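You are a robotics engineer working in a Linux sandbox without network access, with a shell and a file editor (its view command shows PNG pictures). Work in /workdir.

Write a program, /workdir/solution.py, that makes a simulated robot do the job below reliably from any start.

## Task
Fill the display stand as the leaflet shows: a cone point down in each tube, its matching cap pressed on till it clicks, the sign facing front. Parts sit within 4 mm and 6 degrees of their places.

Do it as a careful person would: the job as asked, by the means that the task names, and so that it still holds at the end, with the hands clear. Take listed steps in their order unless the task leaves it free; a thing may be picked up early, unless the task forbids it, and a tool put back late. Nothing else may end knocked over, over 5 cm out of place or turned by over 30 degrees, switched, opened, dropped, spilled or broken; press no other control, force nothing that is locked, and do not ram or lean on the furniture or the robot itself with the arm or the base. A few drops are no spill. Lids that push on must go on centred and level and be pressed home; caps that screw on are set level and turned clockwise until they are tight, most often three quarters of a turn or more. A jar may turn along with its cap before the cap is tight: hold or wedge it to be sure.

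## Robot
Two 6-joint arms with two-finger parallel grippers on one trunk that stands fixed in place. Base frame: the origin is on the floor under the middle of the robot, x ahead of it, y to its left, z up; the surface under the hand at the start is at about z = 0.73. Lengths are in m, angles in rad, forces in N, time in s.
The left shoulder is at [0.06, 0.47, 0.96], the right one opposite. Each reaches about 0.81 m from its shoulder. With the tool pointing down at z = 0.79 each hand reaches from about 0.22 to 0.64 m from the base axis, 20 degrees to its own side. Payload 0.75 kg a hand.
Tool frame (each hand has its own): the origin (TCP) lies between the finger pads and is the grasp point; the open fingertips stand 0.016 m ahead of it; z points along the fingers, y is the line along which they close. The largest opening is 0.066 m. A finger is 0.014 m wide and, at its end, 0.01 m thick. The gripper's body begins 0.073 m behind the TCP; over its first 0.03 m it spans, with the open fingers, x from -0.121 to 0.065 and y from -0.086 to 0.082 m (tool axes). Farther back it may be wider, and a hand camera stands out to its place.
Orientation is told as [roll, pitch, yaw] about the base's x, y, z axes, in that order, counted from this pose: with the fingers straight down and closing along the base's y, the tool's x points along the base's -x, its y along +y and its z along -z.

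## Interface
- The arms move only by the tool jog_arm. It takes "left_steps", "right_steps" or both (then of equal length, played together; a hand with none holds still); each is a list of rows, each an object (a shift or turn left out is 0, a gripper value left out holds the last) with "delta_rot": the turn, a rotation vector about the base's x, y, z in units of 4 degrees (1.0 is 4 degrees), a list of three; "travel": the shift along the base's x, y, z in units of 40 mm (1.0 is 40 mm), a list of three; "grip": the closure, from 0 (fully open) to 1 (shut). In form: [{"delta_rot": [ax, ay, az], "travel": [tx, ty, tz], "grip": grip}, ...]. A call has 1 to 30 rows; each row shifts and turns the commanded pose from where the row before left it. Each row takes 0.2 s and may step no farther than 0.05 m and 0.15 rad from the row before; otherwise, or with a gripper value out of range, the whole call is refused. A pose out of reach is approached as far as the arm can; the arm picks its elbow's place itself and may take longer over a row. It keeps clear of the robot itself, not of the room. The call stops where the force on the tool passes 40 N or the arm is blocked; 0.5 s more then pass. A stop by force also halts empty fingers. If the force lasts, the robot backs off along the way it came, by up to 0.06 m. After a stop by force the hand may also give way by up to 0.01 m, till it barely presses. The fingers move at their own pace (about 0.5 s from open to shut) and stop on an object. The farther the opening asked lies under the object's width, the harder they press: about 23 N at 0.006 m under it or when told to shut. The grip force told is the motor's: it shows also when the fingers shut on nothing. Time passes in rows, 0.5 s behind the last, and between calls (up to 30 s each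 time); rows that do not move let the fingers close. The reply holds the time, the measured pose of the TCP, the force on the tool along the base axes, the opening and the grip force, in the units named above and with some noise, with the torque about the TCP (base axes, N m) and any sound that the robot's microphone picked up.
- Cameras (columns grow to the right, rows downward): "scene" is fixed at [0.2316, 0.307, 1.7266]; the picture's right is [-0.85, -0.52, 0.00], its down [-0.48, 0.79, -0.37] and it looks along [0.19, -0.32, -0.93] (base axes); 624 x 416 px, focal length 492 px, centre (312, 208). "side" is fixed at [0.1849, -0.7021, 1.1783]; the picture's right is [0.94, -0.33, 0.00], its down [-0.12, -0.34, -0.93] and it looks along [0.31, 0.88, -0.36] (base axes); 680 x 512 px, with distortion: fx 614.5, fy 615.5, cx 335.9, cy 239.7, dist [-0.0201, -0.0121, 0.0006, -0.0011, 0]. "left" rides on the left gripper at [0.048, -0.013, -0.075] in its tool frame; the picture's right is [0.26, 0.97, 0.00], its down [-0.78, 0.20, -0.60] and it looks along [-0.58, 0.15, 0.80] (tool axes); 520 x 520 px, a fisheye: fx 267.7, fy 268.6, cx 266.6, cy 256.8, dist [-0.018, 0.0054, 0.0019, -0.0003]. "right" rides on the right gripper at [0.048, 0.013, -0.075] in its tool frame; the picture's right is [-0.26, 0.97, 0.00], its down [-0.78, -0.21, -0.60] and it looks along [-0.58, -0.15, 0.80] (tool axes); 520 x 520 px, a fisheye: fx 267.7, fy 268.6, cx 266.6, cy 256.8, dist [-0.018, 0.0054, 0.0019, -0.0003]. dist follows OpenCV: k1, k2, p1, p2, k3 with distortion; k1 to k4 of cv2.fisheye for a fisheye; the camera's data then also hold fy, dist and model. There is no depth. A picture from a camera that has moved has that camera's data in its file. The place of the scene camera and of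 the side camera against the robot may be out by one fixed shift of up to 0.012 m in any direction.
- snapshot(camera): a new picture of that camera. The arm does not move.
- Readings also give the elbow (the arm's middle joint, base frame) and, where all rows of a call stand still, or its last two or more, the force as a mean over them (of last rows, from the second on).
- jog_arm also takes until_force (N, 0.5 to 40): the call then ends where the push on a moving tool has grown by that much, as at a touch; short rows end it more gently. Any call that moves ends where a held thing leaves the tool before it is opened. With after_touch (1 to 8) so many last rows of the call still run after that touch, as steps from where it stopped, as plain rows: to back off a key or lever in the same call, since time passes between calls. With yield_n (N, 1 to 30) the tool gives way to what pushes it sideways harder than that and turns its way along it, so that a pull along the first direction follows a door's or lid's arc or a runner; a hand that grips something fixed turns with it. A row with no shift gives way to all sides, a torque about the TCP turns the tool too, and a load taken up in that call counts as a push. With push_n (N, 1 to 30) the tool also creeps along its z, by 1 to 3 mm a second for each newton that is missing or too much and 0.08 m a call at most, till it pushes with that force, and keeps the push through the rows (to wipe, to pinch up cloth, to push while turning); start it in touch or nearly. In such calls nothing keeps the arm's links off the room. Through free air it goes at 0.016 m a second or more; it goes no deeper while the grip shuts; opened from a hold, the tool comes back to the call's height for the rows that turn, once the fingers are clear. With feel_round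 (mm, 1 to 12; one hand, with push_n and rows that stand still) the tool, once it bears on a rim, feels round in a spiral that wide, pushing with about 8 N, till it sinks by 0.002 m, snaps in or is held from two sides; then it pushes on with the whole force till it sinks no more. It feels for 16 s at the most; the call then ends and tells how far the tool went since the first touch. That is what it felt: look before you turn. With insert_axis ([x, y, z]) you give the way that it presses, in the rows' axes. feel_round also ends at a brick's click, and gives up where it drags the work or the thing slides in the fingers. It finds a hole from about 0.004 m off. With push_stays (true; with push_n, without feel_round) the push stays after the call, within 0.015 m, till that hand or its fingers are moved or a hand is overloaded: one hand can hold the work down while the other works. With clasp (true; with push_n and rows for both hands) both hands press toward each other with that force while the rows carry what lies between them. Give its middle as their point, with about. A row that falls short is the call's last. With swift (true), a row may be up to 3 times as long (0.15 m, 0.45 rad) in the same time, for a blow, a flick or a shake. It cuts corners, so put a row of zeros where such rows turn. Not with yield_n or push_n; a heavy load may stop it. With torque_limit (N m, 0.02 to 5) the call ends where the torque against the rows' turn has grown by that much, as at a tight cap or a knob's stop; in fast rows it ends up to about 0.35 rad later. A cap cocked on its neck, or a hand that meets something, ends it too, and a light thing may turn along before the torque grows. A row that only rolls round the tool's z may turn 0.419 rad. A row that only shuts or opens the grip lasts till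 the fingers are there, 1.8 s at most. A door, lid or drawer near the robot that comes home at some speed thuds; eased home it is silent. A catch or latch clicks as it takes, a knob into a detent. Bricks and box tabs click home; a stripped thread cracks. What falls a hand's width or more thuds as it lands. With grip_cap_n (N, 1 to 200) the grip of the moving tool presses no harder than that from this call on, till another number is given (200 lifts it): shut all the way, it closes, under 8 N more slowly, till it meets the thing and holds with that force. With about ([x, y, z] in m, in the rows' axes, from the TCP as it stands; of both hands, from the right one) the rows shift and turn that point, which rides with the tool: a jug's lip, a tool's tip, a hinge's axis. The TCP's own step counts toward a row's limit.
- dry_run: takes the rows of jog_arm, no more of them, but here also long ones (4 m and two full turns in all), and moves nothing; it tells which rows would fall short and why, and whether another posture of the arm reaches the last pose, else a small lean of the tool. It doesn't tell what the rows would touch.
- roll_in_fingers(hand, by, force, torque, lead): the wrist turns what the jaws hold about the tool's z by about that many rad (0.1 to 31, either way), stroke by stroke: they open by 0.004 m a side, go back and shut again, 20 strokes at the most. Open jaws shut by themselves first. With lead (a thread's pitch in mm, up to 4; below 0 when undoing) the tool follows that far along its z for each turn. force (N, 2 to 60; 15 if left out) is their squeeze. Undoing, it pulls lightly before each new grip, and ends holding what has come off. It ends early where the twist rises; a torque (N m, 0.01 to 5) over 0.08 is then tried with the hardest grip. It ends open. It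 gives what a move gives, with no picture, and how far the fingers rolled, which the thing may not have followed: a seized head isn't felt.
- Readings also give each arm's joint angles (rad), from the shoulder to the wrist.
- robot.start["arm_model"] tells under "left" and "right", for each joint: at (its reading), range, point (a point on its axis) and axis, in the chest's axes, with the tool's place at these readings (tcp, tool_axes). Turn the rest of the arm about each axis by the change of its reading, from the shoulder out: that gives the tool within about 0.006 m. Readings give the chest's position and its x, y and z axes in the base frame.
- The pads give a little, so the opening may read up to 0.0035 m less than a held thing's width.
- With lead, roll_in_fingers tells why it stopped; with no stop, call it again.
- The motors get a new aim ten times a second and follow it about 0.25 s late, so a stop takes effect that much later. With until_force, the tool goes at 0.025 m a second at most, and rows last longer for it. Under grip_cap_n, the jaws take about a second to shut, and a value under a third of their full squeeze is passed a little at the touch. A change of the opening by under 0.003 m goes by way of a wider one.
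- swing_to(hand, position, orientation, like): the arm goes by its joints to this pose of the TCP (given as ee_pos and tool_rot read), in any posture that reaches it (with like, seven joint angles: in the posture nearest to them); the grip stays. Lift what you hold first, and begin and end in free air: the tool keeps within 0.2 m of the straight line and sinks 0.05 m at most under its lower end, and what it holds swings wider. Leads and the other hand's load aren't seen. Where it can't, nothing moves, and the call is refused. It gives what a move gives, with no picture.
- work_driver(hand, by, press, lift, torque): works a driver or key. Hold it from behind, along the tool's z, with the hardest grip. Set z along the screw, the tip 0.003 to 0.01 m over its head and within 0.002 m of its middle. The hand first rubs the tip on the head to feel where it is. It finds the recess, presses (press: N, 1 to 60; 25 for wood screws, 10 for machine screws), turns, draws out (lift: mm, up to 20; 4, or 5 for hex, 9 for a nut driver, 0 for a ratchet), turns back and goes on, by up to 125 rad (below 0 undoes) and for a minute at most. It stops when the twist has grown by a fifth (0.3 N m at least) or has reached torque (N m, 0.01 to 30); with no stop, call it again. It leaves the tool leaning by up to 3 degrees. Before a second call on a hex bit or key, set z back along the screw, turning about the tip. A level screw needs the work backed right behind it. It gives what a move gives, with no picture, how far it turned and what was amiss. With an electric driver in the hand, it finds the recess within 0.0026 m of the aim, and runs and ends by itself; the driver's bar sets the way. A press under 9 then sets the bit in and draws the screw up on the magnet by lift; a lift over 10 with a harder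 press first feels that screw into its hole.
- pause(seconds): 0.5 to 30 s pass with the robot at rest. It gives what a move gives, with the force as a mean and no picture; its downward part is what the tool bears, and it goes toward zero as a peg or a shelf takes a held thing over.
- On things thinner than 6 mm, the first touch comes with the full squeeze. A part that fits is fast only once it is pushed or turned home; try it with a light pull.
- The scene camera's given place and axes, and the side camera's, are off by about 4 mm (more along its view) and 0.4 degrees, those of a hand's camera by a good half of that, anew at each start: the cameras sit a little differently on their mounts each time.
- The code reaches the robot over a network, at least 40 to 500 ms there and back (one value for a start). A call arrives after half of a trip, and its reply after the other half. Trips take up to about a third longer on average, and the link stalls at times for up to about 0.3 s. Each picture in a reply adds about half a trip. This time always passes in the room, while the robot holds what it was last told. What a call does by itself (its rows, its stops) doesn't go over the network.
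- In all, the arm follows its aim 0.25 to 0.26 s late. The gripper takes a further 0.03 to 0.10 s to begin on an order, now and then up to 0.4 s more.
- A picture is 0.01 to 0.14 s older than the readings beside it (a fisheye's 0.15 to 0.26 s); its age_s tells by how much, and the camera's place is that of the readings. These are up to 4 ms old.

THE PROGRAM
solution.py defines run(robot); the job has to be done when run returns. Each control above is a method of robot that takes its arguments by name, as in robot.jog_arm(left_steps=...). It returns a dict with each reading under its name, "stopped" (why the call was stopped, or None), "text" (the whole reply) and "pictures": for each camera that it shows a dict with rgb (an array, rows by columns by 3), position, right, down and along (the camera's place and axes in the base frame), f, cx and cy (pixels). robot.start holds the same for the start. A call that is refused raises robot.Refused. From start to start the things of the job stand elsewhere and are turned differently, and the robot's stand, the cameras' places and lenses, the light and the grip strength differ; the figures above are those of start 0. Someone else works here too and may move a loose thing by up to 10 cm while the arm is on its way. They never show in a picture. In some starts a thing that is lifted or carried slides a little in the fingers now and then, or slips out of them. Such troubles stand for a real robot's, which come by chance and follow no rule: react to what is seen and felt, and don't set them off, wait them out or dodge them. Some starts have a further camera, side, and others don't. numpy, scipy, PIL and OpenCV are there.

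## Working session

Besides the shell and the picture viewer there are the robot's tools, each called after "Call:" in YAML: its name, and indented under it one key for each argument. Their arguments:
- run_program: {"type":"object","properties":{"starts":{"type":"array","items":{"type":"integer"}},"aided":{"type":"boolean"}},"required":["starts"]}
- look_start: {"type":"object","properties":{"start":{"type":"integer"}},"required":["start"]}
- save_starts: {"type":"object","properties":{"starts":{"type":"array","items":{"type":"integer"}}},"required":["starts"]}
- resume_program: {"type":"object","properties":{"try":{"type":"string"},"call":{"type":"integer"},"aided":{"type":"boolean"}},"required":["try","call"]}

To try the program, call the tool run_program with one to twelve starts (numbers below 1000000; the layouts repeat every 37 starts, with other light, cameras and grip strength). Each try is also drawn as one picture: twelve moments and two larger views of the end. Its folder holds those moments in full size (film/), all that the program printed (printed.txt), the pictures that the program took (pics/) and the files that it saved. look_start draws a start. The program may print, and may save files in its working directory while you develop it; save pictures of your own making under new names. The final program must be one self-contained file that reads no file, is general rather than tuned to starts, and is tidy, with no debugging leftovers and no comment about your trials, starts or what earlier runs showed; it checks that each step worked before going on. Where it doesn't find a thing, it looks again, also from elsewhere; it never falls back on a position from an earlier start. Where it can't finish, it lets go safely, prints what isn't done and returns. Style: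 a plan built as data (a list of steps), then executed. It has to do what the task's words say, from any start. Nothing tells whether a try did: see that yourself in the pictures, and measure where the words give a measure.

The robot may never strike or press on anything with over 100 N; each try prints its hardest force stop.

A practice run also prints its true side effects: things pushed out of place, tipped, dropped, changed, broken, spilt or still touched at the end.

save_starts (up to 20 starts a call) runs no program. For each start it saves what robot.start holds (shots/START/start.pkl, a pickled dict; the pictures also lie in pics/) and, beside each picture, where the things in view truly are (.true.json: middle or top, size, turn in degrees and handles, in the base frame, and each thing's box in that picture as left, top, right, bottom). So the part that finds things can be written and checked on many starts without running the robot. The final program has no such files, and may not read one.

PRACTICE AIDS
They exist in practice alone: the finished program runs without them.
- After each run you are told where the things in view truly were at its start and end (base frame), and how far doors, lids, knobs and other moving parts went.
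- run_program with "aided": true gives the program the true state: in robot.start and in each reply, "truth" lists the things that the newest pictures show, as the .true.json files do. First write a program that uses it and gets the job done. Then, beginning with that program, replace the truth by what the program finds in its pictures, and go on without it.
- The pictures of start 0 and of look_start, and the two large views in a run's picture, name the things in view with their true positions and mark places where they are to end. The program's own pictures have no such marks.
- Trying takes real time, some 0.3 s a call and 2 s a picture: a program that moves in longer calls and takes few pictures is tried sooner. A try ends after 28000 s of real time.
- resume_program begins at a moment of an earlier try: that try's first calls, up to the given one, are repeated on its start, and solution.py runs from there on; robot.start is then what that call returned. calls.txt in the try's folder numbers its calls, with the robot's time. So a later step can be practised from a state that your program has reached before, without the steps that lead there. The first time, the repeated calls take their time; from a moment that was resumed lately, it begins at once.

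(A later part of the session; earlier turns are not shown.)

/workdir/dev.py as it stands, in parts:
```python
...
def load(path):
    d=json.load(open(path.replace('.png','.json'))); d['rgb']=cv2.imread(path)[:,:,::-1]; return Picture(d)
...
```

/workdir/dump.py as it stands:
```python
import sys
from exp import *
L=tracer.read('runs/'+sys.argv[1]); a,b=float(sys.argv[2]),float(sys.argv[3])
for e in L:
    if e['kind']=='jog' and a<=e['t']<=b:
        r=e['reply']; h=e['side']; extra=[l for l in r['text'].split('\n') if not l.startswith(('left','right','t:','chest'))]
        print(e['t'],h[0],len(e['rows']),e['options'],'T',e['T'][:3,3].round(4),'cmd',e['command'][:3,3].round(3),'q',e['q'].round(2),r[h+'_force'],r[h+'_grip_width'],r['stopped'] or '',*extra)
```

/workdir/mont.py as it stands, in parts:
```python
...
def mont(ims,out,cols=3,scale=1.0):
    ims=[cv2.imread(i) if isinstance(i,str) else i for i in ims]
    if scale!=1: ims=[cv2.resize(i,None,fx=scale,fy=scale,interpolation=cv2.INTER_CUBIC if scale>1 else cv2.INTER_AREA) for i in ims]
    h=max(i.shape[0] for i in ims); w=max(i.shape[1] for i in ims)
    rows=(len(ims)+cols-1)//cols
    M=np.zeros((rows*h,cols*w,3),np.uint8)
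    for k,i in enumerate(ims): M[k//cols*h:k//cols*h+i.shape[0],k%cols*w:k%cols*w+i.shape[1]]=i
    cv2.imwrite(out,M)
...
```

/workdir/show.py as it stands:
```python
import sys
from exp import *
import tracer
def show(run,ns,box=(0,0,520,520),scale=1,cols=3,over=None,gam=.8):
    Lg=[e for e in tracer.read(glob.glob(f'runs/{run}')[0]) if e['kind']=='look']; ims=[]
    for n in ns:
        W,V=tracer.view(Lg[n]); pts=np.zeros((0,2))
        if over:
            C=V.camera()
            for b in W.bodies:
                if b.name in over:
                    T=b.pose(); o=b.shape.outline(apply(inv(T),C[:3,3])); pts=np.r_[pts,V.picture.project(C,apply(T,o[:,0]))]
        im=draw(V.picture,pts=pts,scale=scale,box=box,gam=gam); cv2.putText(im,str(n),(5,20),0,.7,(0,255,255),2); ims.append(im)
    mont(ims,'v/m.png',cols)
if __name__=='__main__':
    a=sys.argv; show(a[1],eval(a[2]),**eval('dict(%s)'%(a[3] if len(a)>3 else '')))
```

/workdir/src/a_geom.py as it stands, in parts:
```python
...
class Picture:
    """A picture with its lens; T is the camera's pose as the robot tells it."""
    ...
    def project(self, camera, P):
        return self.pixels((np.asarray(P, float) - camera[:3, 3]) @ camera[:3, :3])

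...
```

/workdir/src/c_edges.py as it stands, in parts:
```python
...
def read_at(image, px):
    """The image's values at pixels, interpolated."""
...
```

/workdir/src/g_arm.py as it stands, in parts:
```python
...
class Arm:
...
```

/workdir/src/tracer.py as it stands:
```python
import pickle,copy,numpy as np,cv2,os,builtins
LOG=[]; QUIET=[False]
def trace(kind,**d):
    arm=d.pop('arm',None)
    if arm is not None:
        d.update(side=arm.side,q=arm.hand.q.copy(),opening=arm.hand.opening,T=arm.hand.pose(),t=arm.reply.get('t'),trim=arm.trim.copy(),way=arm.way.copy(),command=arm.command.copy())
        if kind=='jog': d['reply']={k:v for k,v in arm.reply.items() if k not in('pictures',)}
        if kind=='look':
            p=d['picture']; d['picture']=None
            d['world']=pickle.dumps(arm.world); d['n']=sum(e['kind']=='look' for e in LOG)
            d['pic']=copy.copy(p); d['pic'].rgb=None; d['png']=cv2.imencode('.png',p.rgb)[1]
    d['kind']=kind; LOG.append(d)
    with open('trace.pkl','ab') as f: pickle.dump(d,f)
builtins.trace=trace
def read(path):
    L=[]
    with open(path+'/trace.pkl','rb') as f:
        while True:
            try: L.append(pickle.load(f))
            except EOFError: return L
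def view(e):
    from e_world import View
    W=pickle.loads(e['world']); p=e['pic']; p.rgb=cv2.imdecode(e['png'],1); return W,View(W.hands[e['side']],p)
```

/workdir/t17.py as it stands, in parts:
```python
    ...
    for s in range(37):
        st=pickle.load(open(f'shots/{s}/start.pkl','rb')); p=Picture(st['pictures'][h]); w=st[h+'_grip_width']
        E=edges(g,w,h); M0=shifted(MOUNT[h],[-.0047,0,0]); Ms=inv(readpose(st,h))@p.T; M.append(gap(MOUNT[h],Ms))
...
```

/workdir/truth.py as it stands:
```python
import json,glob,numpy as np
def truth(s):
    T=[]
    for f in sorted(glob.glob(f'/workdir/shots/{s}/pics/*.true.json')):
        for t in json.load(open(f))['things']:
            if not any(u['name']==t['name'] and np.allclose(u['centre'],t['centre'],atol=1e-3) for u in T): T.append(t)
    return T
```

Call:
run_program:
  starts: [29]
  aided: true

```text
start 29: the program ran to its end; ended at 199 s after 95 calls; force stops 1, the hardest at 40 N; side effects: none; picture: runs/011_start29/film.png
truly, at the start (base frame, m): display stand middle [0.495, 0.02, 0.758], turned -95.0 degrees; clear tube middle [0.494, 0.292, 0.795], turned -81.0 degrees; brown cone middle [0.616, -0.143, 0.792], turned -75.0 degrees; clear tube middle [0.501, 0.247, 0.795], turned -81.0 degrees; white cone middle [0.529, -0.166, 0.792], turned -75.0 degrees; clear tube middle [0.508, 0.202, 0.795], turned -81.0 degrees; pink cone middle [0.572, -0.155, 0.792], turned -75.0 degrees; clear tube middle [0.539, 0.3, 0.795], turned -81.0 degrees; brown cone middle [0.625, -0.18, 0.792], turned -75.0 degrees; clear tube middle [0.546, 0.254, 0.795], turned -81.0 degrees; white cone middle [0.538, -0.203, 0.792], turned -75.0 degrees; clear tube middle [0.553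, 0.209, 0.795], turned -81.0 degrees; pink cone middle [0.582, -0.192, 0.792], turned -75.0 degrees; sign middle [0.348, -0.256, 0.757], turned -125.0 degrees; brown cap middle [0.317, 0.139, 0.738], turned -114.0 degrees; white cap middle [0.423, 0.301, 0.738], turned -81.0 degrees
truly, at the end (base frame, m): display stand middle [0.494, 0.024, 0.758], turned -95.0 degrees; clear tube middle [0.533, 0.067, 0.816], turned -102.0 degrees; brown cone middle [0.616, -0.143, 0.792], turned -75.0 degrees; clear tube middle [0.606, 0.173, 0.74], turned 110.0 degrees; white cone middle [0.529, -0.166, 0.792], turned -75.0 degrees; clear tube middle [0.507, 0.203, 0.795], turned -81.0 degrees; pink cone middle [0.572, -0.155, 0.792], turned -75.0 degrees; clear tube middle [0.538, 0.301, 0.795], turned -81.0 degrees; brown cone middle [0.625, -0.18, 0.792], turned -75.0 degrees; clear tube middle [0.546, 0.255, 0.795], turned -81.0 degrees; white cone middle [0.538, -0.203, 0.792], turned -75.0 degrees; clear tube middle [0.553, 0.21, 0.795], turned -81.0 degrees; pink cone middle [0.582, -0.192, 0.792], turned -75.0 degrees; sign middle [0.348, -0.256, 0.757], turned -125.0 degrees; brown cap middle [0.533, 0.067, 0.873], turned -107.0 degrees; white cap middle [0.481, 0.025, 0.774], turned -88.0 degrees
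', 't', 'chest position', 'chest axes', 'heard', 'truth', 'pictures']
 look 15  stand 0.96/340 s1.2
 look 16  stand 0.99/263 s1.9
 go  [-0.2 -0.1 -2.4  1.3  5.3 -0.1] F [-2.5, 1.5, -6.6] w 0.0455 
 look 17  stand 1.00/260 s0.9 cap 0.94/52 s1.4
 look 18  stand 0.95/340 s2.8 cap 0.80/35 s1.1
[ 0.4845 -0.2292 -0.916   0.3682 -2.0299 -0.0106]
tilt 44.0
 go hover [ 0.1  2.3  1.  -0.9 -2.   7.7] F [2.2, -1.8, 4.9] w 0.0361 
 look 19  tube rack 0.89/81 s1.8
 go at [ 0.2  2.6 -2.6  6.5 10.3  4.6] F [1.3, 0.0, 4.2] w 0.0361 
grip 0.0183 16.0
 go lift [ -4.8  -8.6   0.2 -30.    8.8 -42.8] F [-0.3, 0.1, -7.6] w 0.018 
 go over [ -6.2  -5.7  -0.2 -13.7  10.8 -37. ] F [3.4, -3.7, 4.7] w 0.0179 
 look 20  stand 1.00/84 s1.1 tube 0.63/63 s1.3
 go down [ -1.4 -12.1  29.3 -60.6 -23.2 -32.2] F [1.8, -2.0, 16.7] w 0.0181 
 go  [ -6.3  -6.   -2.  -16.4  18.1 -34.8] F [-0.2, 1.4, -7.1] w 0.0357 
 look 21  stand 1.00/71 s0.8 tube 0.19/52 s0.9
seat [0. 0. 0. 0. 0. 0.]
tilt 40.0
 go hover [  3.3   2.7   3.5  10.4 -10.5   8. ] F [-4.6, 1.9, 5.2] w 0.0448 
 look 22  cap 0.98/52 s1.7
 go at [0.1 1.7 1.1 9.4 0.5 6.1] F [-5.9, 3.0, 7.0] w 0.0448 
grip 0.0229 26.8
 go lift [ -1.   -1.6 -70.   -7.    1.5  -6.7] F [-1.9, -0.7, -7.9] w 0.0229 
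 go over [-24.7  62.9 -57.   40.8  41.3  75. ] F [-11.5, 11.3, 2.6] w 0.0229 
 look 23  stand 0.98/242 s4.1 cap 0.84/32 s2.4
[  0.0496   2.1005  -0.6239  -5.2348 -11.3194  -0.    ]
 look 24  stand 0.89/313 s6.2 tube 0.33/52 s1.7
 go  [-15.6  52.1 -44.6 -11.6  -6.7  80.4] F [-10.9, 11.5, 0.7] w 0.0229 
 look 25  stand 0.94/313 s4.6
 go  [-17.5  51.5 -43.8 -12.7  -8.3  74.9] F [-10.6, 11.3, 1.5] w 0.0229 
 look 26  stand 0.93/311 s2.5
press 5 [-20.8  53.9 -59.4  10.   18.6  74.8] [-1.5, 1.2, 2.5] [] None
press 10 [-25.5  59.5 -75.7  45.2  47.8  76.3] [-3.9, 3.6, 2.2] [] None
press 15 [-27.3  60.1 -80.7  55.3  53.4  67. ] [-1.9, 2.1, 6.6] [] None
press 20 [-29.   61.6 -82.3  70.3  61.5  68.2] [-4.5, 5.0, 12.7] [] None
press 25 [-32.2  63.6 -88.2  86.9  78.8  64. ] [-7.3, 5.5, 22.4] [] None
press 30 [-32.5  63.9 -88.1  98.3  74.9  54.8] [0.7, 0.2, 21.9] [] None
press 35 [-32.7  64.1 -88.1 108.3  73.3  44.4] [-1.9, 0.5, 25.0] [] None
['stopped', 'text', 't', 'chest position', 'chest axes', 'truth', 'pictures']
 look 27  stand 0.85/304 s3.3
 look 28  stand 0.70/218 s5.7
 go  [ 0.3  0.8 -8.4 11.7  9.5  5.1] F [-1.1, -0.6, -6.0] w 0.0453 
 look 29  stand 0.94/260 s7.9 cap 0.03/31 s1.4
 look 30  stand 0.45/313 s4.5 cap 0.34/47 s0.9
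[ 0.  0. -0. -0. -0. -0.]
```

```bash
cd /workdir && sed -n '/^tilt/,/look 19/p' runs/011_start29/printed.txt | head -40; python dump.py 011_start29 78 135; python show.py 011_start29 "[11,12,13,14,15,18]" "box=(170,60,390,260),scale=2.6,cols=3"
```

```text
tilt 29.999999999999996
 go hover [ 3.1  0.4  2.5  1.1 -4.5  7.2] F [2.1, -1.1, 5.6] w 0.036 
 look 7  tube rack 0.93/129 s1.5
 go at [ 0.1 -0.   0.8 -1.5 -2.8  2.3] F [3.6, -1.1, 4.6] w 0.036 
grip 0.0181 18.2
 go lift [-0.4  0.6 -2.8  4.3  6.2  3.1] F [-1.1, -0.3, -6.9] w 0.0181 
 go over [ 0.9 -0.9  1.1 -1.9 -5.1  0.1] F [2.9, -3.8, 4.3] w 0.0181 
 look 8  stand 1.00/252 s1.0 tube 0.64/59 s1.7
 go down [  5.5  -3.9  25.7 -32.6 -38.8   2.1] F [2.5, -3.2, 18.5] w 0.0181 
 go  [-0.3  0.8 -2.8  4.6  2.9  0.7] F [-1.4, 1.5, -7.2] w 0.0357 
 look 9  stand 0.99/248 s1.4 tube 0.42/52 s0.4
seat [0. 0. 0. 0. 0. 0.]
tilt 24.000000000000004
 go hover [ 1.6 -0.6  0.7 -1.1 -6.4  3.7] F [1.6, -3.0, 4.3] w 0.0456 
 look 10  cap 0.94/52 s1.7
 go at [ 1.2 -2.9  1.7 -8.7 -5.7 -5.1] F [-3.5, 3.5, 3.5] w 0.0456 
grip 0.0221 26.6
 go lift [-1.5  1.  -0.7 -0.8  5.5 -5.9] F [-0.8, 0.2, -8.2] w 0.0221 
 go over [ 0.4  0.6 -0.7 -1.8  6.3  0.5] F [2.3, -2.2, 4.1] w 0.0221 
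 look 11  stand 0.99/260 s1.6 cap 0.97/34 s1.5
[-1.2087  0.6217 -0.3868 -3.1374 -4.2458  0.    ]
 look 12  stand 0.96/340 s2.8 tube 0.77/47 s0.2
 go  [-0.6  0.3  0.3  0.1  3.  -3.7] F [3.0, -3.2, 4.6] w 0.0221 
 look 13  stand 0.96/340 s1.5
 go  [-0.7  0.1 -1.3  1.5  4.4 -5.3] F [3.6, -2.9, 3.7] w 0.0221 
 look 14  stand 0.95/340 s1.2
press 5 [-0.4  0.3 -1.9  0.3  2.8 -5.1] [4.1, -3.6, 11.1] ['heard: snap'] None
['stopped', 'text', 't', 'chest position', 'chest axes', 'heard', 'truth', 'pictures']
 look 15  stand 0.96/340 s1.2
 look 16  stand 0.99/263 s1.9
 go  [-0.2 -0.1 -2.4  1.3  5.3 -0.1] F [-2.5, 1.5, -6.6] w 0.0455 
 look 17  stand 1.00/260 s0.9 cap 0.94/52 s1.4
 look 18  stand 0.95/340 s2.8 cap 0.80/35 s1.1
[ 0.4845 -0.2292 -0.916   0.3682 -2.0299 -0.0106]
tilt 44.0
 go hover [ 0.1  2.3  1.  -0.9 -2.   7.7] F [2.2, -1.8, 4.9] w 0.0361 
 look 19  tube rack 0.89/81 s1.8
tilt 40.0
 go hover [  3.3   2.7   3.5  10.4 -10.5   8. ] F [-4.6, 1.9, 5.2] w 0.0448 
 look 22  cap 0.98/52 s1.7
80.0 l 24 {} T [0.3188 0.1382 0.7875] cmd [0.316 0.142 0.786] q [-0.91  0.39  0.57  0.06  0.22 -0.09] [1.6, -3.0, 4.3] 0.0456 
83.0 l 9 {} T [0.3214 0.1357 0.7536] cmd [0.325 0.136 0.756] q [-0.91  0.5   0.56 -0.01  0.13 -0.01] [-3.5, 3.5, 3.5] 0.0456 
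84.2 l 1 {'grip_cap_n': 200} T [0.3218 0.1356 0.7533] cmd [0.324 0.135 0.756] q [-0.91  0.5   0.55  0.01  0.13 -0.03] [-6.1, 7.1, 4.2] 0.0221 
88.3 l 17 {} T [0.3203 0.1366 0.9326] cmd [0.325 0.136 0.95 ] q [-0.9   0.07  0.43  0.01  0.69 -0.03] [-0.8, 0.2, -8.2] 0.0221 
92.3 r 24 {} T [ 0.4075 -0.1326  0.9403] cmd [ 0.443 -0.03   0.931] q [ 0.8   0.12  0.55 -1.15  0.06  1.29] [-6.1, -6.3, 2.7] 0.0659 
97.5 l 22 {} T [0.5397 0.0589 0.9077] cmd [0.541 0.061 0.911] q [-0.71  0.8  -0.68  0.02  1.07 -0.05] [2.3, -2.2, 4.1] 0.0221 
100.1 l 3 {} T [0.5407 0.0587 0.9022] cmd [0.541 0.059 0.904] q [-0.71  0.81 -0.67  0.02  1.05 -0.05] [3.0, -3.2, 4.6] 0.0221 
102.1 l 4 {} T [0.5404 0.0587 0.8916] cmd [0.541 0.059 0.895] q [-0.71  0.82 -0.65  0.02  1.03 -0.05] [3.6, -2.9, 3.7] 0.0221 
103.8 l 3 {} T [0.5406 0.0589 0.8889] cmd [0.539 0.063 0.881] q [-0.71  0.82 -0.65  0.02  1.02 -0.05] [4.1, -3.6, 11.1] 0.0221  heard: snap
105.5 l 3 {} T [0.5411 0.0586 0.889 ] cmd [0.543 0.059 0.895] q [-0.71  0.82 -0.65  0.02  1.02 -0.04] [-8.9, 8.1, 2.0] 0.0221 
107.9 l 1 {} T [0.5408 0.0582 0.8886] cmd [0.543 0.059 0.895] q [-0.71  0.82 -0.65  0.02  1.02 -0.04] [2.3, -1.8, 0.4] 0.0455 
109.9 l 6 {} T [0.5406 0.0581 0.9262] cmd [0.544 0.058 0.963] q [-0.71  0.8  -0.74  0.02  1.13 -0.04] [-2.5, 1.5, -6.6] 0.0455 
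112.1 r 20 {} T [ 0.4108 -0.1287  0.9423] cmd [ 0.282 -0.421  1.007] q [ 0.81  0.12  0.54 -1.22  0.06  1.36] [3.4, 3.6, -0.5] 0.0659 
114.0 l 6 {} T [0.5411 0.0566 0.9671] cmd [0.543 0.058 0.975] q [-0.71  0.82 -0.9   0.01  1.28 -0.04] [-18.9, 16.3, -6.6] 0.0455 
118.9 l 21 {} T [0.501  0.2498 0.8824] cmd [0.5   0.246 0.881] q [-0.47  0.28  0.48  0.11  0.07 -0.15] [2.2, -1.8, 4.9] 0.0361 
122.1 l 10 {} T [0.5013 0.2501 0.8438] cmd [0.498 0.247 0.843] q [-0.47  0.37  0.5  -0.05 -0.02  0.02] [1.3, 0.0, 4.2] 0.0361 
124.2 l 1 {'grip_cap_n': 20} T [0.5    0.2499 0.8434] cmd [0.497 0.247 0.841] q [-0.47  0.37  0.5  -0.14 -0.03  0.1 ] [2.8, -0.8, 4.5] 0.0183 
128.5 l 18 {} T [0.4953 0.2413 0.9935] cmd [0.493 0.238 1.012] q [-0.47  0.07  0.34 -0.08  0.44  0.05] [-0.3, 0.1, -7.6] 0.018 
134.7 l 27 {} T [ 0.5196 -0.03    0.9053] cmd [ 0.522 -0.03   0.902] q [-0.82  0.79 -0.51 -0.05  0.56  0.03] [3.4, -3.7, 4.7] 0.0179 
```

View /workdir/v/m.png

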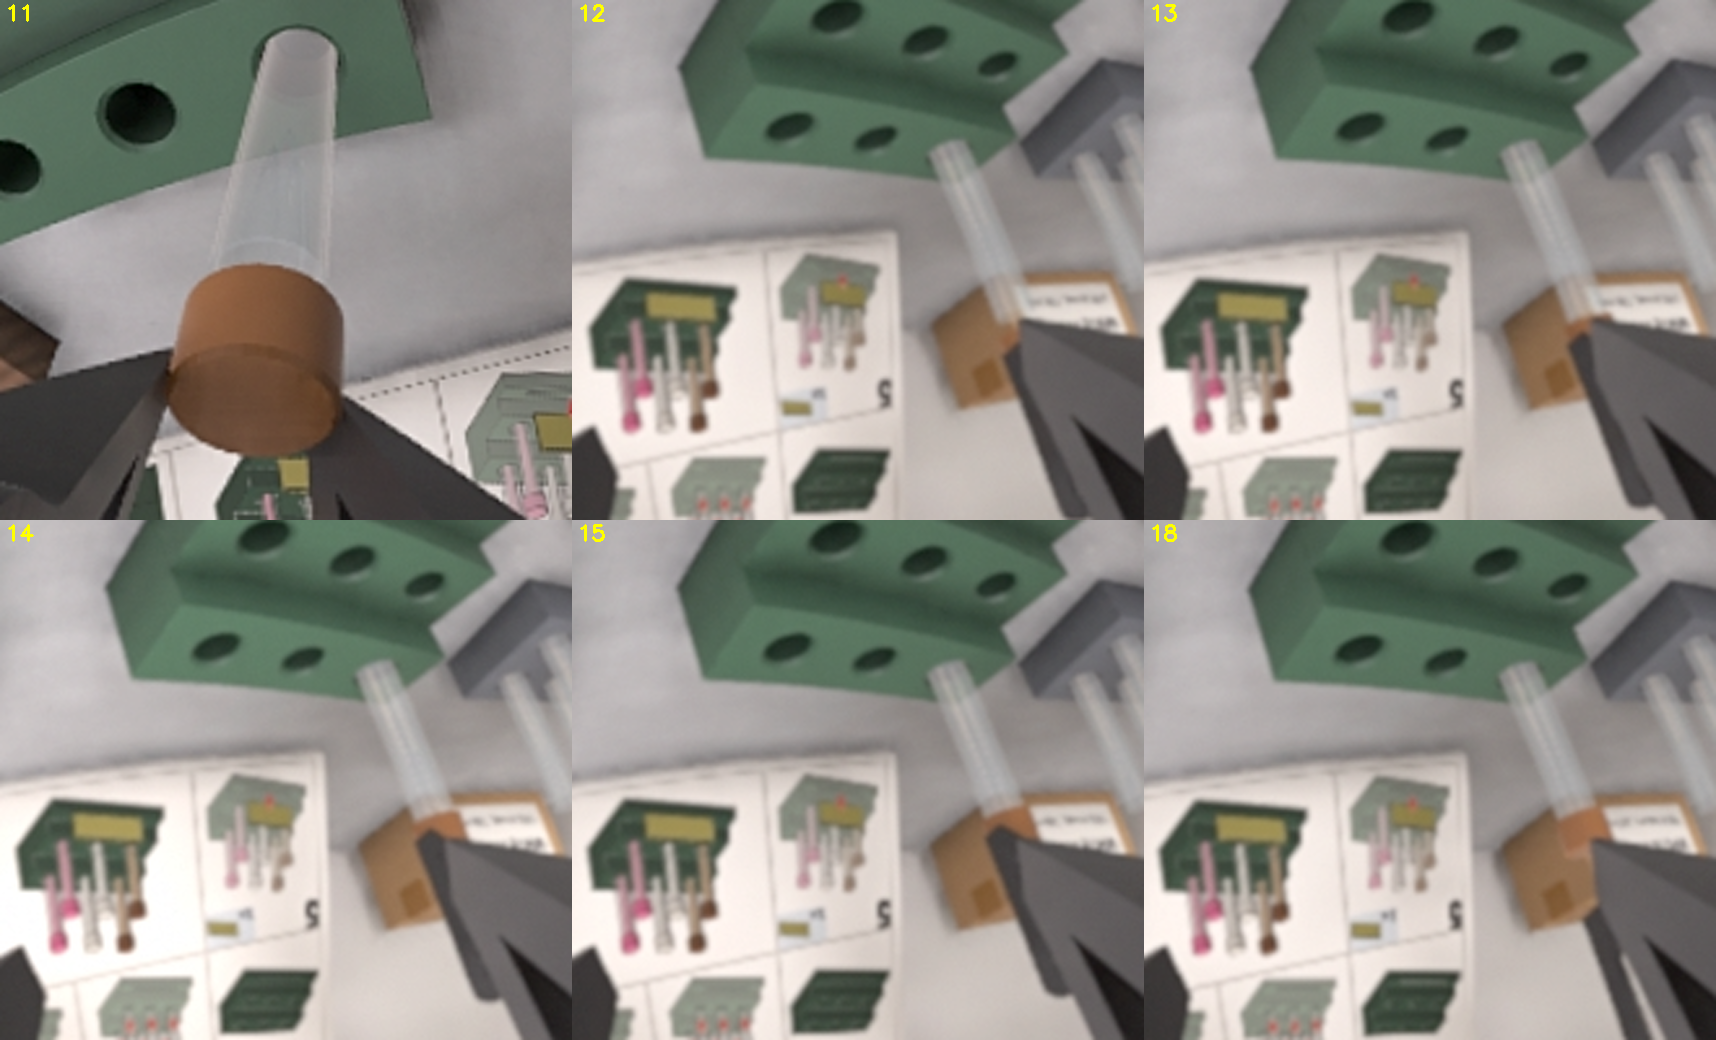

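```bash
cd /workdir
cat > t26.py <<'E'
from exp import *
ims=[]
for s in (1,2,5,8,10,13,14,18,21,23,24,35):
    st=pickle.load(open(f'shots/{s}/start.pkl','rb')); p=Picture(st['pictures']['scene'])
    y,x=np.meshgrid(np.arange(.62,-.5,-.002),np.arange(.95,.12,-.002))
    im=read_at(p.rgb,p.project(p.T,np.dstack([x,y,x*0+.745])))[:,:,::-1].copy(); cv2.putText(im,str(s),(5,20),0,.7,(0,0,255),2); ims.append(im)
mont(ims,'v/m.png',3)
E
python t26.py
```

```text
(no output)
```

View /workdir/v/m.png

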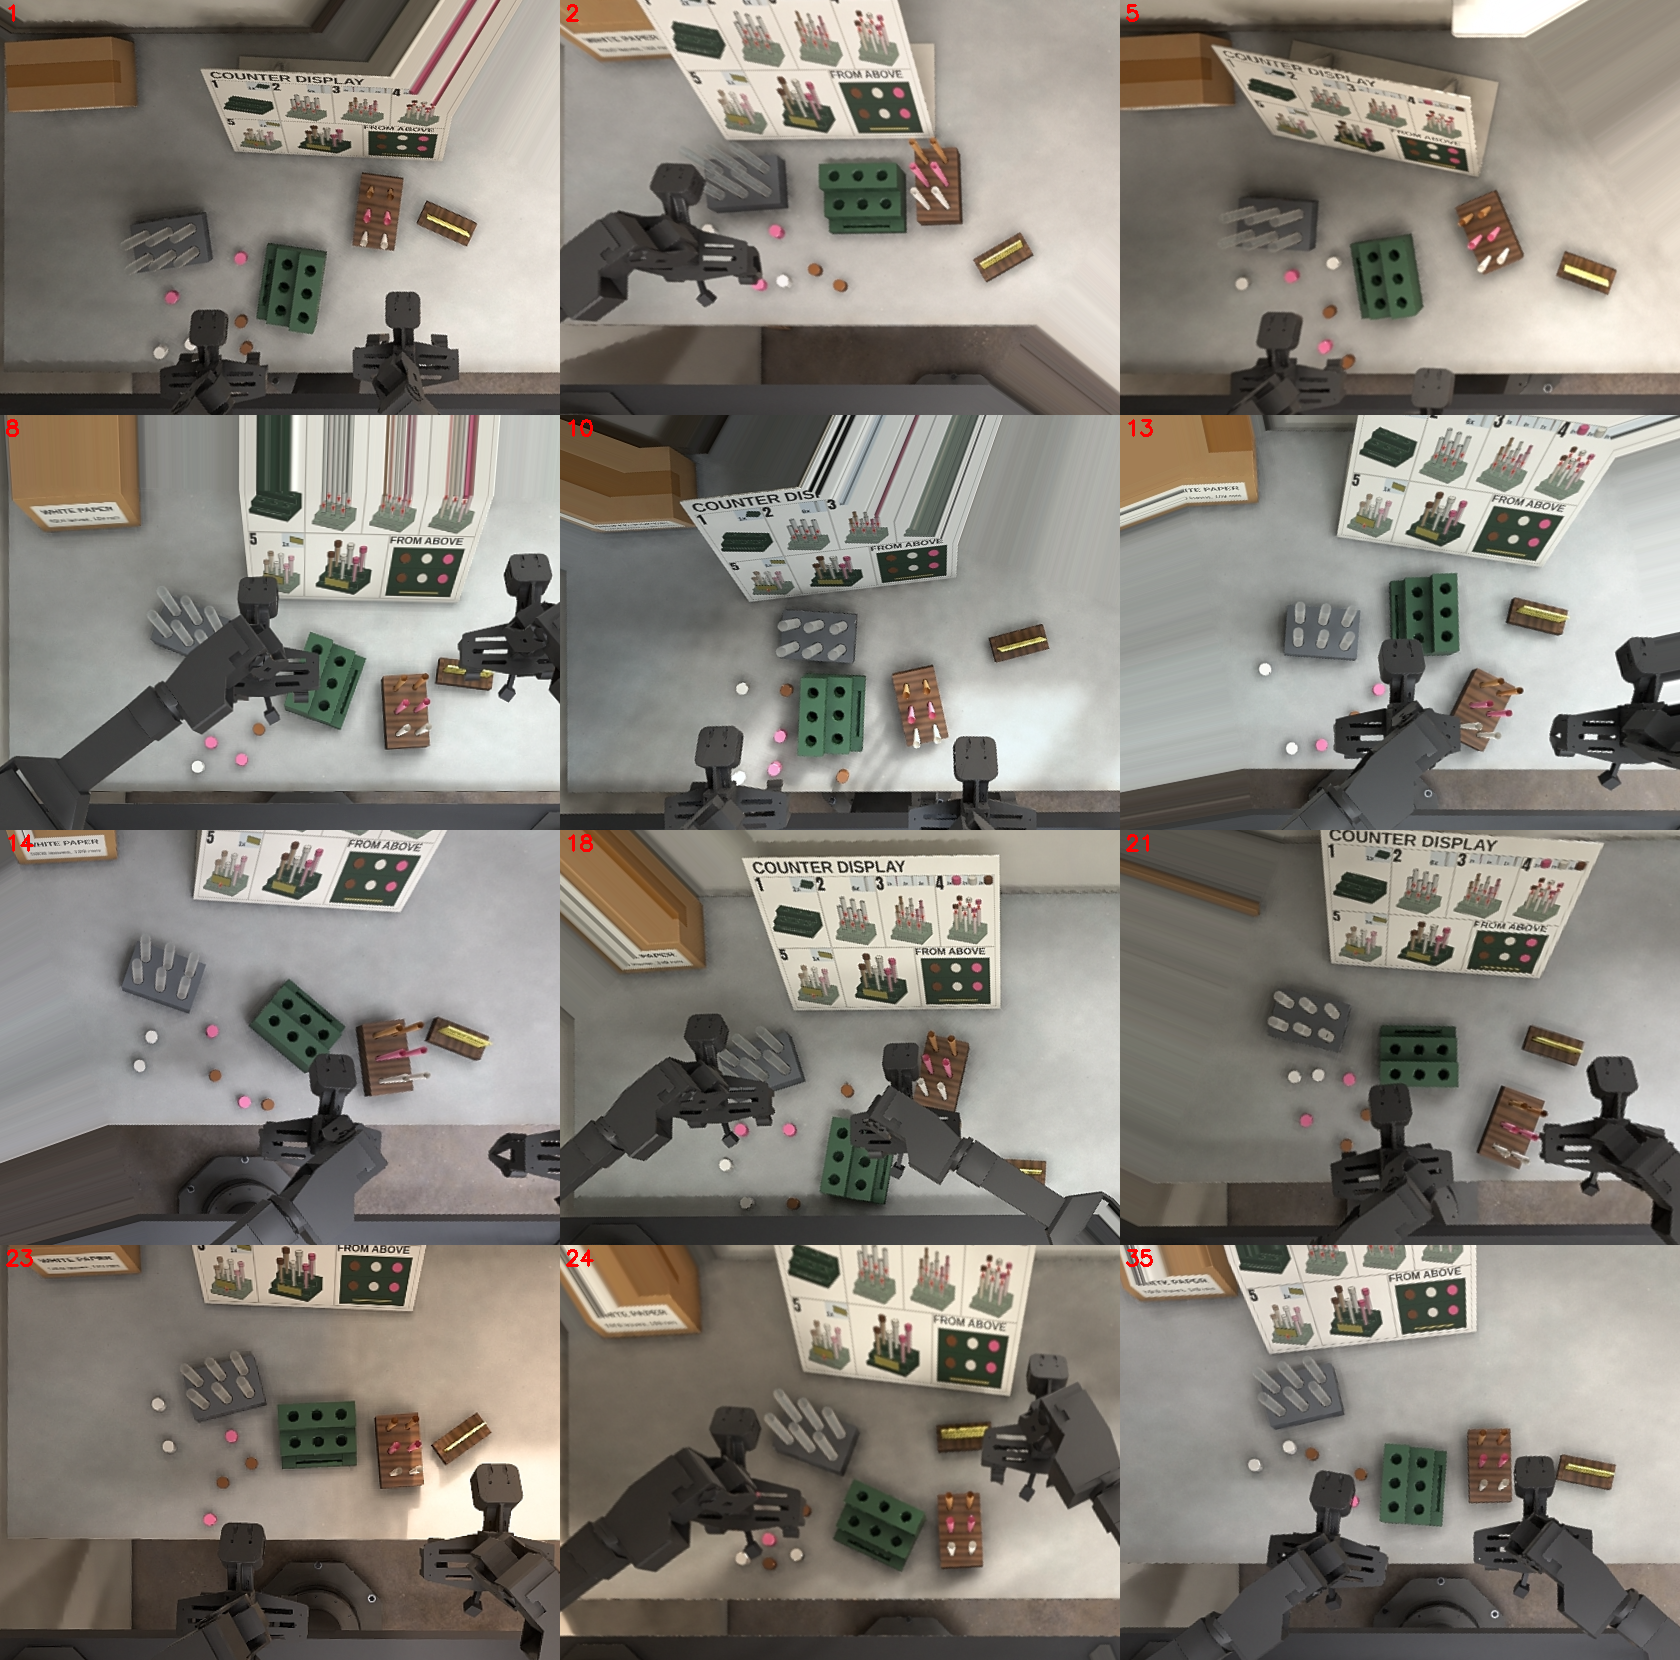

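```bash
cd /workdir; ls; wc -l src/*; cat src/a_geom.py src/b_kin.py
```

```text
__pycache__
calib.pkl
calib2.pkl
dev.py
dump.py
exp.py
geomfit.py
mont.py
pics
plot.py
runs
shots
show.py
solution.py
src
start0
t1.py
t10.py
t11.py
t12.py
t13.py
t14.py
t15.py
t16.py
t17.py
t18.py
t19.py
t2.py
t20.py
t21.py
t22.py
t23.py
t24.py
t25.py
t26.py
t3.py
t4.py
t5.py
t6.py
t7.py
t8.py
t9.py
truth.py
v
      0 src/__pycache__
    137 src/a_geom.py
     73 src/b_kin.py
    166 src/c_edges.py
    122 src/d_shapes.py
    237 src/e_world.py
    138 src/g_arm.py
     23 src/tracer.py
    896 total
"""Fill the display stand: tubes, cones, caps and sign, in the leaflet's order."""
import itertools
from dataclasses import dataclass, field

import cv2
import numpy as np
from scipy import ndimage, optimize
from scipy.spatial.transform import Rotation

# ---------------------------------------------------------------- geometry

UP = np.array([0.0, 0.0, 1.0])
TOOL_DOWN = np.diag([-1.0, 1.0, -1.0])


def unit(v):
    v = np.asarray(v, float)
    return v / np.maximum(np.linalg.norm(v, axis=-1, keepdims=True), 1e-12)


def wrap(a):
    return (a + np.pi) % (2 * np.pi) - np.pi


def rot(v):
    return cv2.Rodrigues(np.asarray(v, float))[0]


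def rotvec(R):
    return Rotation.from_matrix(R).as_rotvec()


def pose(R=None, p=(0, 0, 0)):
    T = np.eye(4)
    if R is not None:
        T[:3, :3] = R
    T[:3, 3] = p
    return T


def flat_pose(x, y, yaw, z):
    return pose(rot([0, 0, yaw]), [x, y, z])


def yaw_of(T):
    return np.arctan2(T[1, 0], T[0, 0])


def inv(T):
    return pose(T[:3, :3].T, -T[:3, :3].T @ T[:3, 3])


def apply(T, P):
    return np.asarray(P, float) @ T[:3, :3].T + T[:3, 3]


def shifted(T, d):
    return pose(T[:3, :3], T[:3, 3] + d)


def nudged(T, v):
    """T shifted by v[:3] and turned about its own origin by v[3:], in the outer axes."""
    return pose(rot(v[3:]) @ T[:3, :3], T[:3, 3] + v[:3])


def gap(A, B):
    """The shift and turn that take A to B."""
    return np.r_[B[:3, 3] - A[:3, 3], rotvec(B[:3, :3] @ A[:3, :3].T)]


def tool_axes(heading, tilt):
    """Fingers pointing along the heading, tilted up from straight down; the jaws close level."""
    return rot([0, 0, heading]) @ rot([0, -tilt, 0]) @ TOOL_DOWN


def nearest_rotation(M):
    U, _, Vt = np.linalg.svd(M)
    return U @ Vt


class Picture:
    """A picture with its lens; T is the camera's pose as the robot tells it."""

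    def __init__(self, data):
        self.rgb = np.ascontiguousarray(data["rgb"])
        self.height, self.width = self.rgb.shape[:2]
        self.focal = np.array([data["f"], data.get("fy", data["f"])], float)
        self.centre = np.array([data["cx"], data["cy"]], float) - 0.5
        self.fisheye = data.get("model") == "fisheye"
        self.dist = np.array(data.get("dist", np.zeros(5)), float)
        axes = np.column_stack([data["right"], data["down"], data["along"]])
        self.T = pose(nearest_rotation(axes), data["position"])

    def _fisheye_radius(self, angle):
        s, k = angle * angle, self.dist
        return angle * (1 + s * (k[0] + s * (k[1] + s * (k[2] + s * k[3]))))

    def _distort(self, xy):
        k1, k2, p1, p2, k3 = self.dist
        x, y = xy[..., 0], xy[..., 1]
        s = np.minimum(x * x + y * y, 1.5)
        g = 1 + s * (k1 + s * (k2 + s * k3))
        return np.stack([x * g + 2 * p1 * x * y + p2 * (s + 2 * x * x),
                         y * g + p1 * (s + 2 * y * y) + 2 * p2 * x * y], -1)

    def pixels(self, P):
        """Pixels of points given in the camera's axes."""
        if self.fisheye:
            r = np.maximum(np.hypot(P[..., 0], P[..., 1]), 1e-9)
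            angle = np.minimum(np.arctan2(r, P[..., 2]), 1.6)
            xy = P[..., :2] * (self._fisheye_radius(angle) / r)[..., None]
        else:
            xy = self._distort(P[..., :2] / np.maximum(P[..., 2:], 1e-3))
        return xy * self.focal + self.centre

    def rays(self, px):
        """Unit rays of pixels, in the camera's axes."""
        xy = (np.asarray(px, float) - self.centre) / self.focal
        if self.fisheye:
            r = np.maximum(np.linalg.norm(xy, axis=-1), 1e-9)
            angle = r.copy()
            for _ in range(5):
                angle = angle + r - self._fisheye_radius(angle)
            return np.concatenate([xy * (np.sin(angle) / r)[..., None], np.cos(angle)[..., None]], -1)
        plain = xy.copy()
        for _ in range(5):
            plain = plain + xy - self._distort(plain)
        return unit(np.concatenate([plain, np.ones_like(plain[..., :1])], -1))

    def project(self, camera, P):
        return self.pixels((np.asarray(P, float) - camera[:3, 3]) @ camera[:3, :3])

    def on_level(self, camera, px, z):
        """Where the rays of pixels meet the level z."""
        d = self.rays(px) @ camera[:3, :3].T
        reach = (z - camera[2, 3]) / np.minimum(d[..., 2], -1e-3)
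        return camera[:3, 3] + d * reach[..., None]
from a_geom import *  # DEV

# -------------------------------------------------------------- kinematics

SIDE = {"left": -1.0, "right": 1.0}
SHOULDER = {"left": np.array([0.06, 0.47, 0.96]), "right": np.array([0.06, -0.47, 0.96])}
UPPER_ARM = np.array([0.06, 0.0, 0.3])
FOREARM = 0.3
HAND_LENGTH = 0.1997
FLANGE_TO_TOOL = np.array([[0.0, 0.0, 1.0], [0.0, 1.0, 0.0], [-1.0, 0.0, 0.0]])
JOINT_AXES = np.eye(3)[[2, 1, 1, 0, 1, 0]]
JOINT_LOW = np.array([-3.05, -1.81, -1.53, -3.05, -1.83, -3.05])
JOINT_HIGH = np.array([3.05, 1.22, 1.53, 3.05, 2.19, 3.05])
LINKS = np.array([[0, 0, 0], UPPER_ARM, [0, 0, 0], [FOREARM, 0, 0], [0, 0, 0], [HAND_LENGTH, 0, 0]])


def joints_from_reading(hand, angles):
    s = SIDE[hand]
    return np.array([s * angles[0], angles[1], angles[3] - np.pi / 2, s * angles[4], angles[5], s * angles[6]])


def chain(hand, q):
    """Each joint's axis and place, and the tool's pose."""
    R, p = np.eye(3), SHOULDER[hand]
    axes, places = [], []
    for axis, angle, link in zip(JOINT_AXES, q, LINKS):
        axes.append(R @ axis)
        places.append(p)
        R = R @ rot(axis * angle)
        p = p + R @ link
    return np.array(axes), np.array(places), pose(R @ FLANGE_TO_TOOL, p)


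def forward(hand, q):
    return chain(hand, q)[2]


def jacobian(hand, q):
    axes, places, T = chain(hand, q)
    return np.vstack([np.cross(axes, T[:3, 3] - places).T, axes.T])


def inverse(hand, T, near=None):
    """Joint angles, elbow up, for a tool pose; None where it is out of reach."""
    w = T[:3, 3] - HAND_LENGTH * T[:3, 2] - SHOULDER[hand]
    upper, far = np.linalg.norm(UPPER_ARM), np.linalg.norm(w)
    cosine = (far ** 2 - upper ** 2 - FOREARM ** 2) / (2 * upper * FOREARM)
    if abs(cosine) > 0.995:
        return None
    bend = np.arccos(cosine)
    rise = np.arctan2(w[2], np.hypot(w[0], w[1])) + np.arctan2(FOREARM * np.sin(bend), upper + FOREARM * cosine)
    crook = np.arctan2(UPPER_ARM[2], UPPER_ARM[0])
    q = [np.arctan2(w[1], w[0]), crook - rise, bend - crook]
    M = (rot([0, 0, q[0]]) @ rot([0, q[1] + q[2], 0])).T @ T[:3, :3] @ FLANGE_TO_TOOL.T
    wrist = np.array([np.arctan2(M[1, 0], -M[2, 0]), np.arccos(np.clip(M[0, 0], -1, 1)), np.arctan2(M[0, 1], M[0, 2])])
    flipped = np.array([wrap(wrist[0] + np.pi), -wrist[1], wrap(wrist[2] + np.pi)])
    if near is not None and np.abs(flipped - near[3:]).sum() < np.abs(wrist - near[3:]).sum():
        wrist = flipped
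    return np.r_[q, wrist]


def weight_torques(hand, q):
    """The torque that the links' weight puts on each joint."""
    axes, places, T = chain(hand, q)
    lumps = [(1, 0.8, 0.27 * places[1] + 0.73 * places[2]),
             (2, 0.74, 0.38 * places[2] + 0.62 * places[4]),
             (4, 0.12, apply(T, [0, 0, -0.15])),
             (5, 0.6, apply(T, [-0.024, 0, -0.09]))]
    torques = np.zeros(6)
    for last, mass, centre in lumps:
        moments = np.cross(centre - places[:last + 1], -9.81 * mass * UP)
        torques[:last + 1] += np.sum(moments * axes[:last + 1], axis=1)
    return torqueswc: src/__pycache__: Is a directory
```

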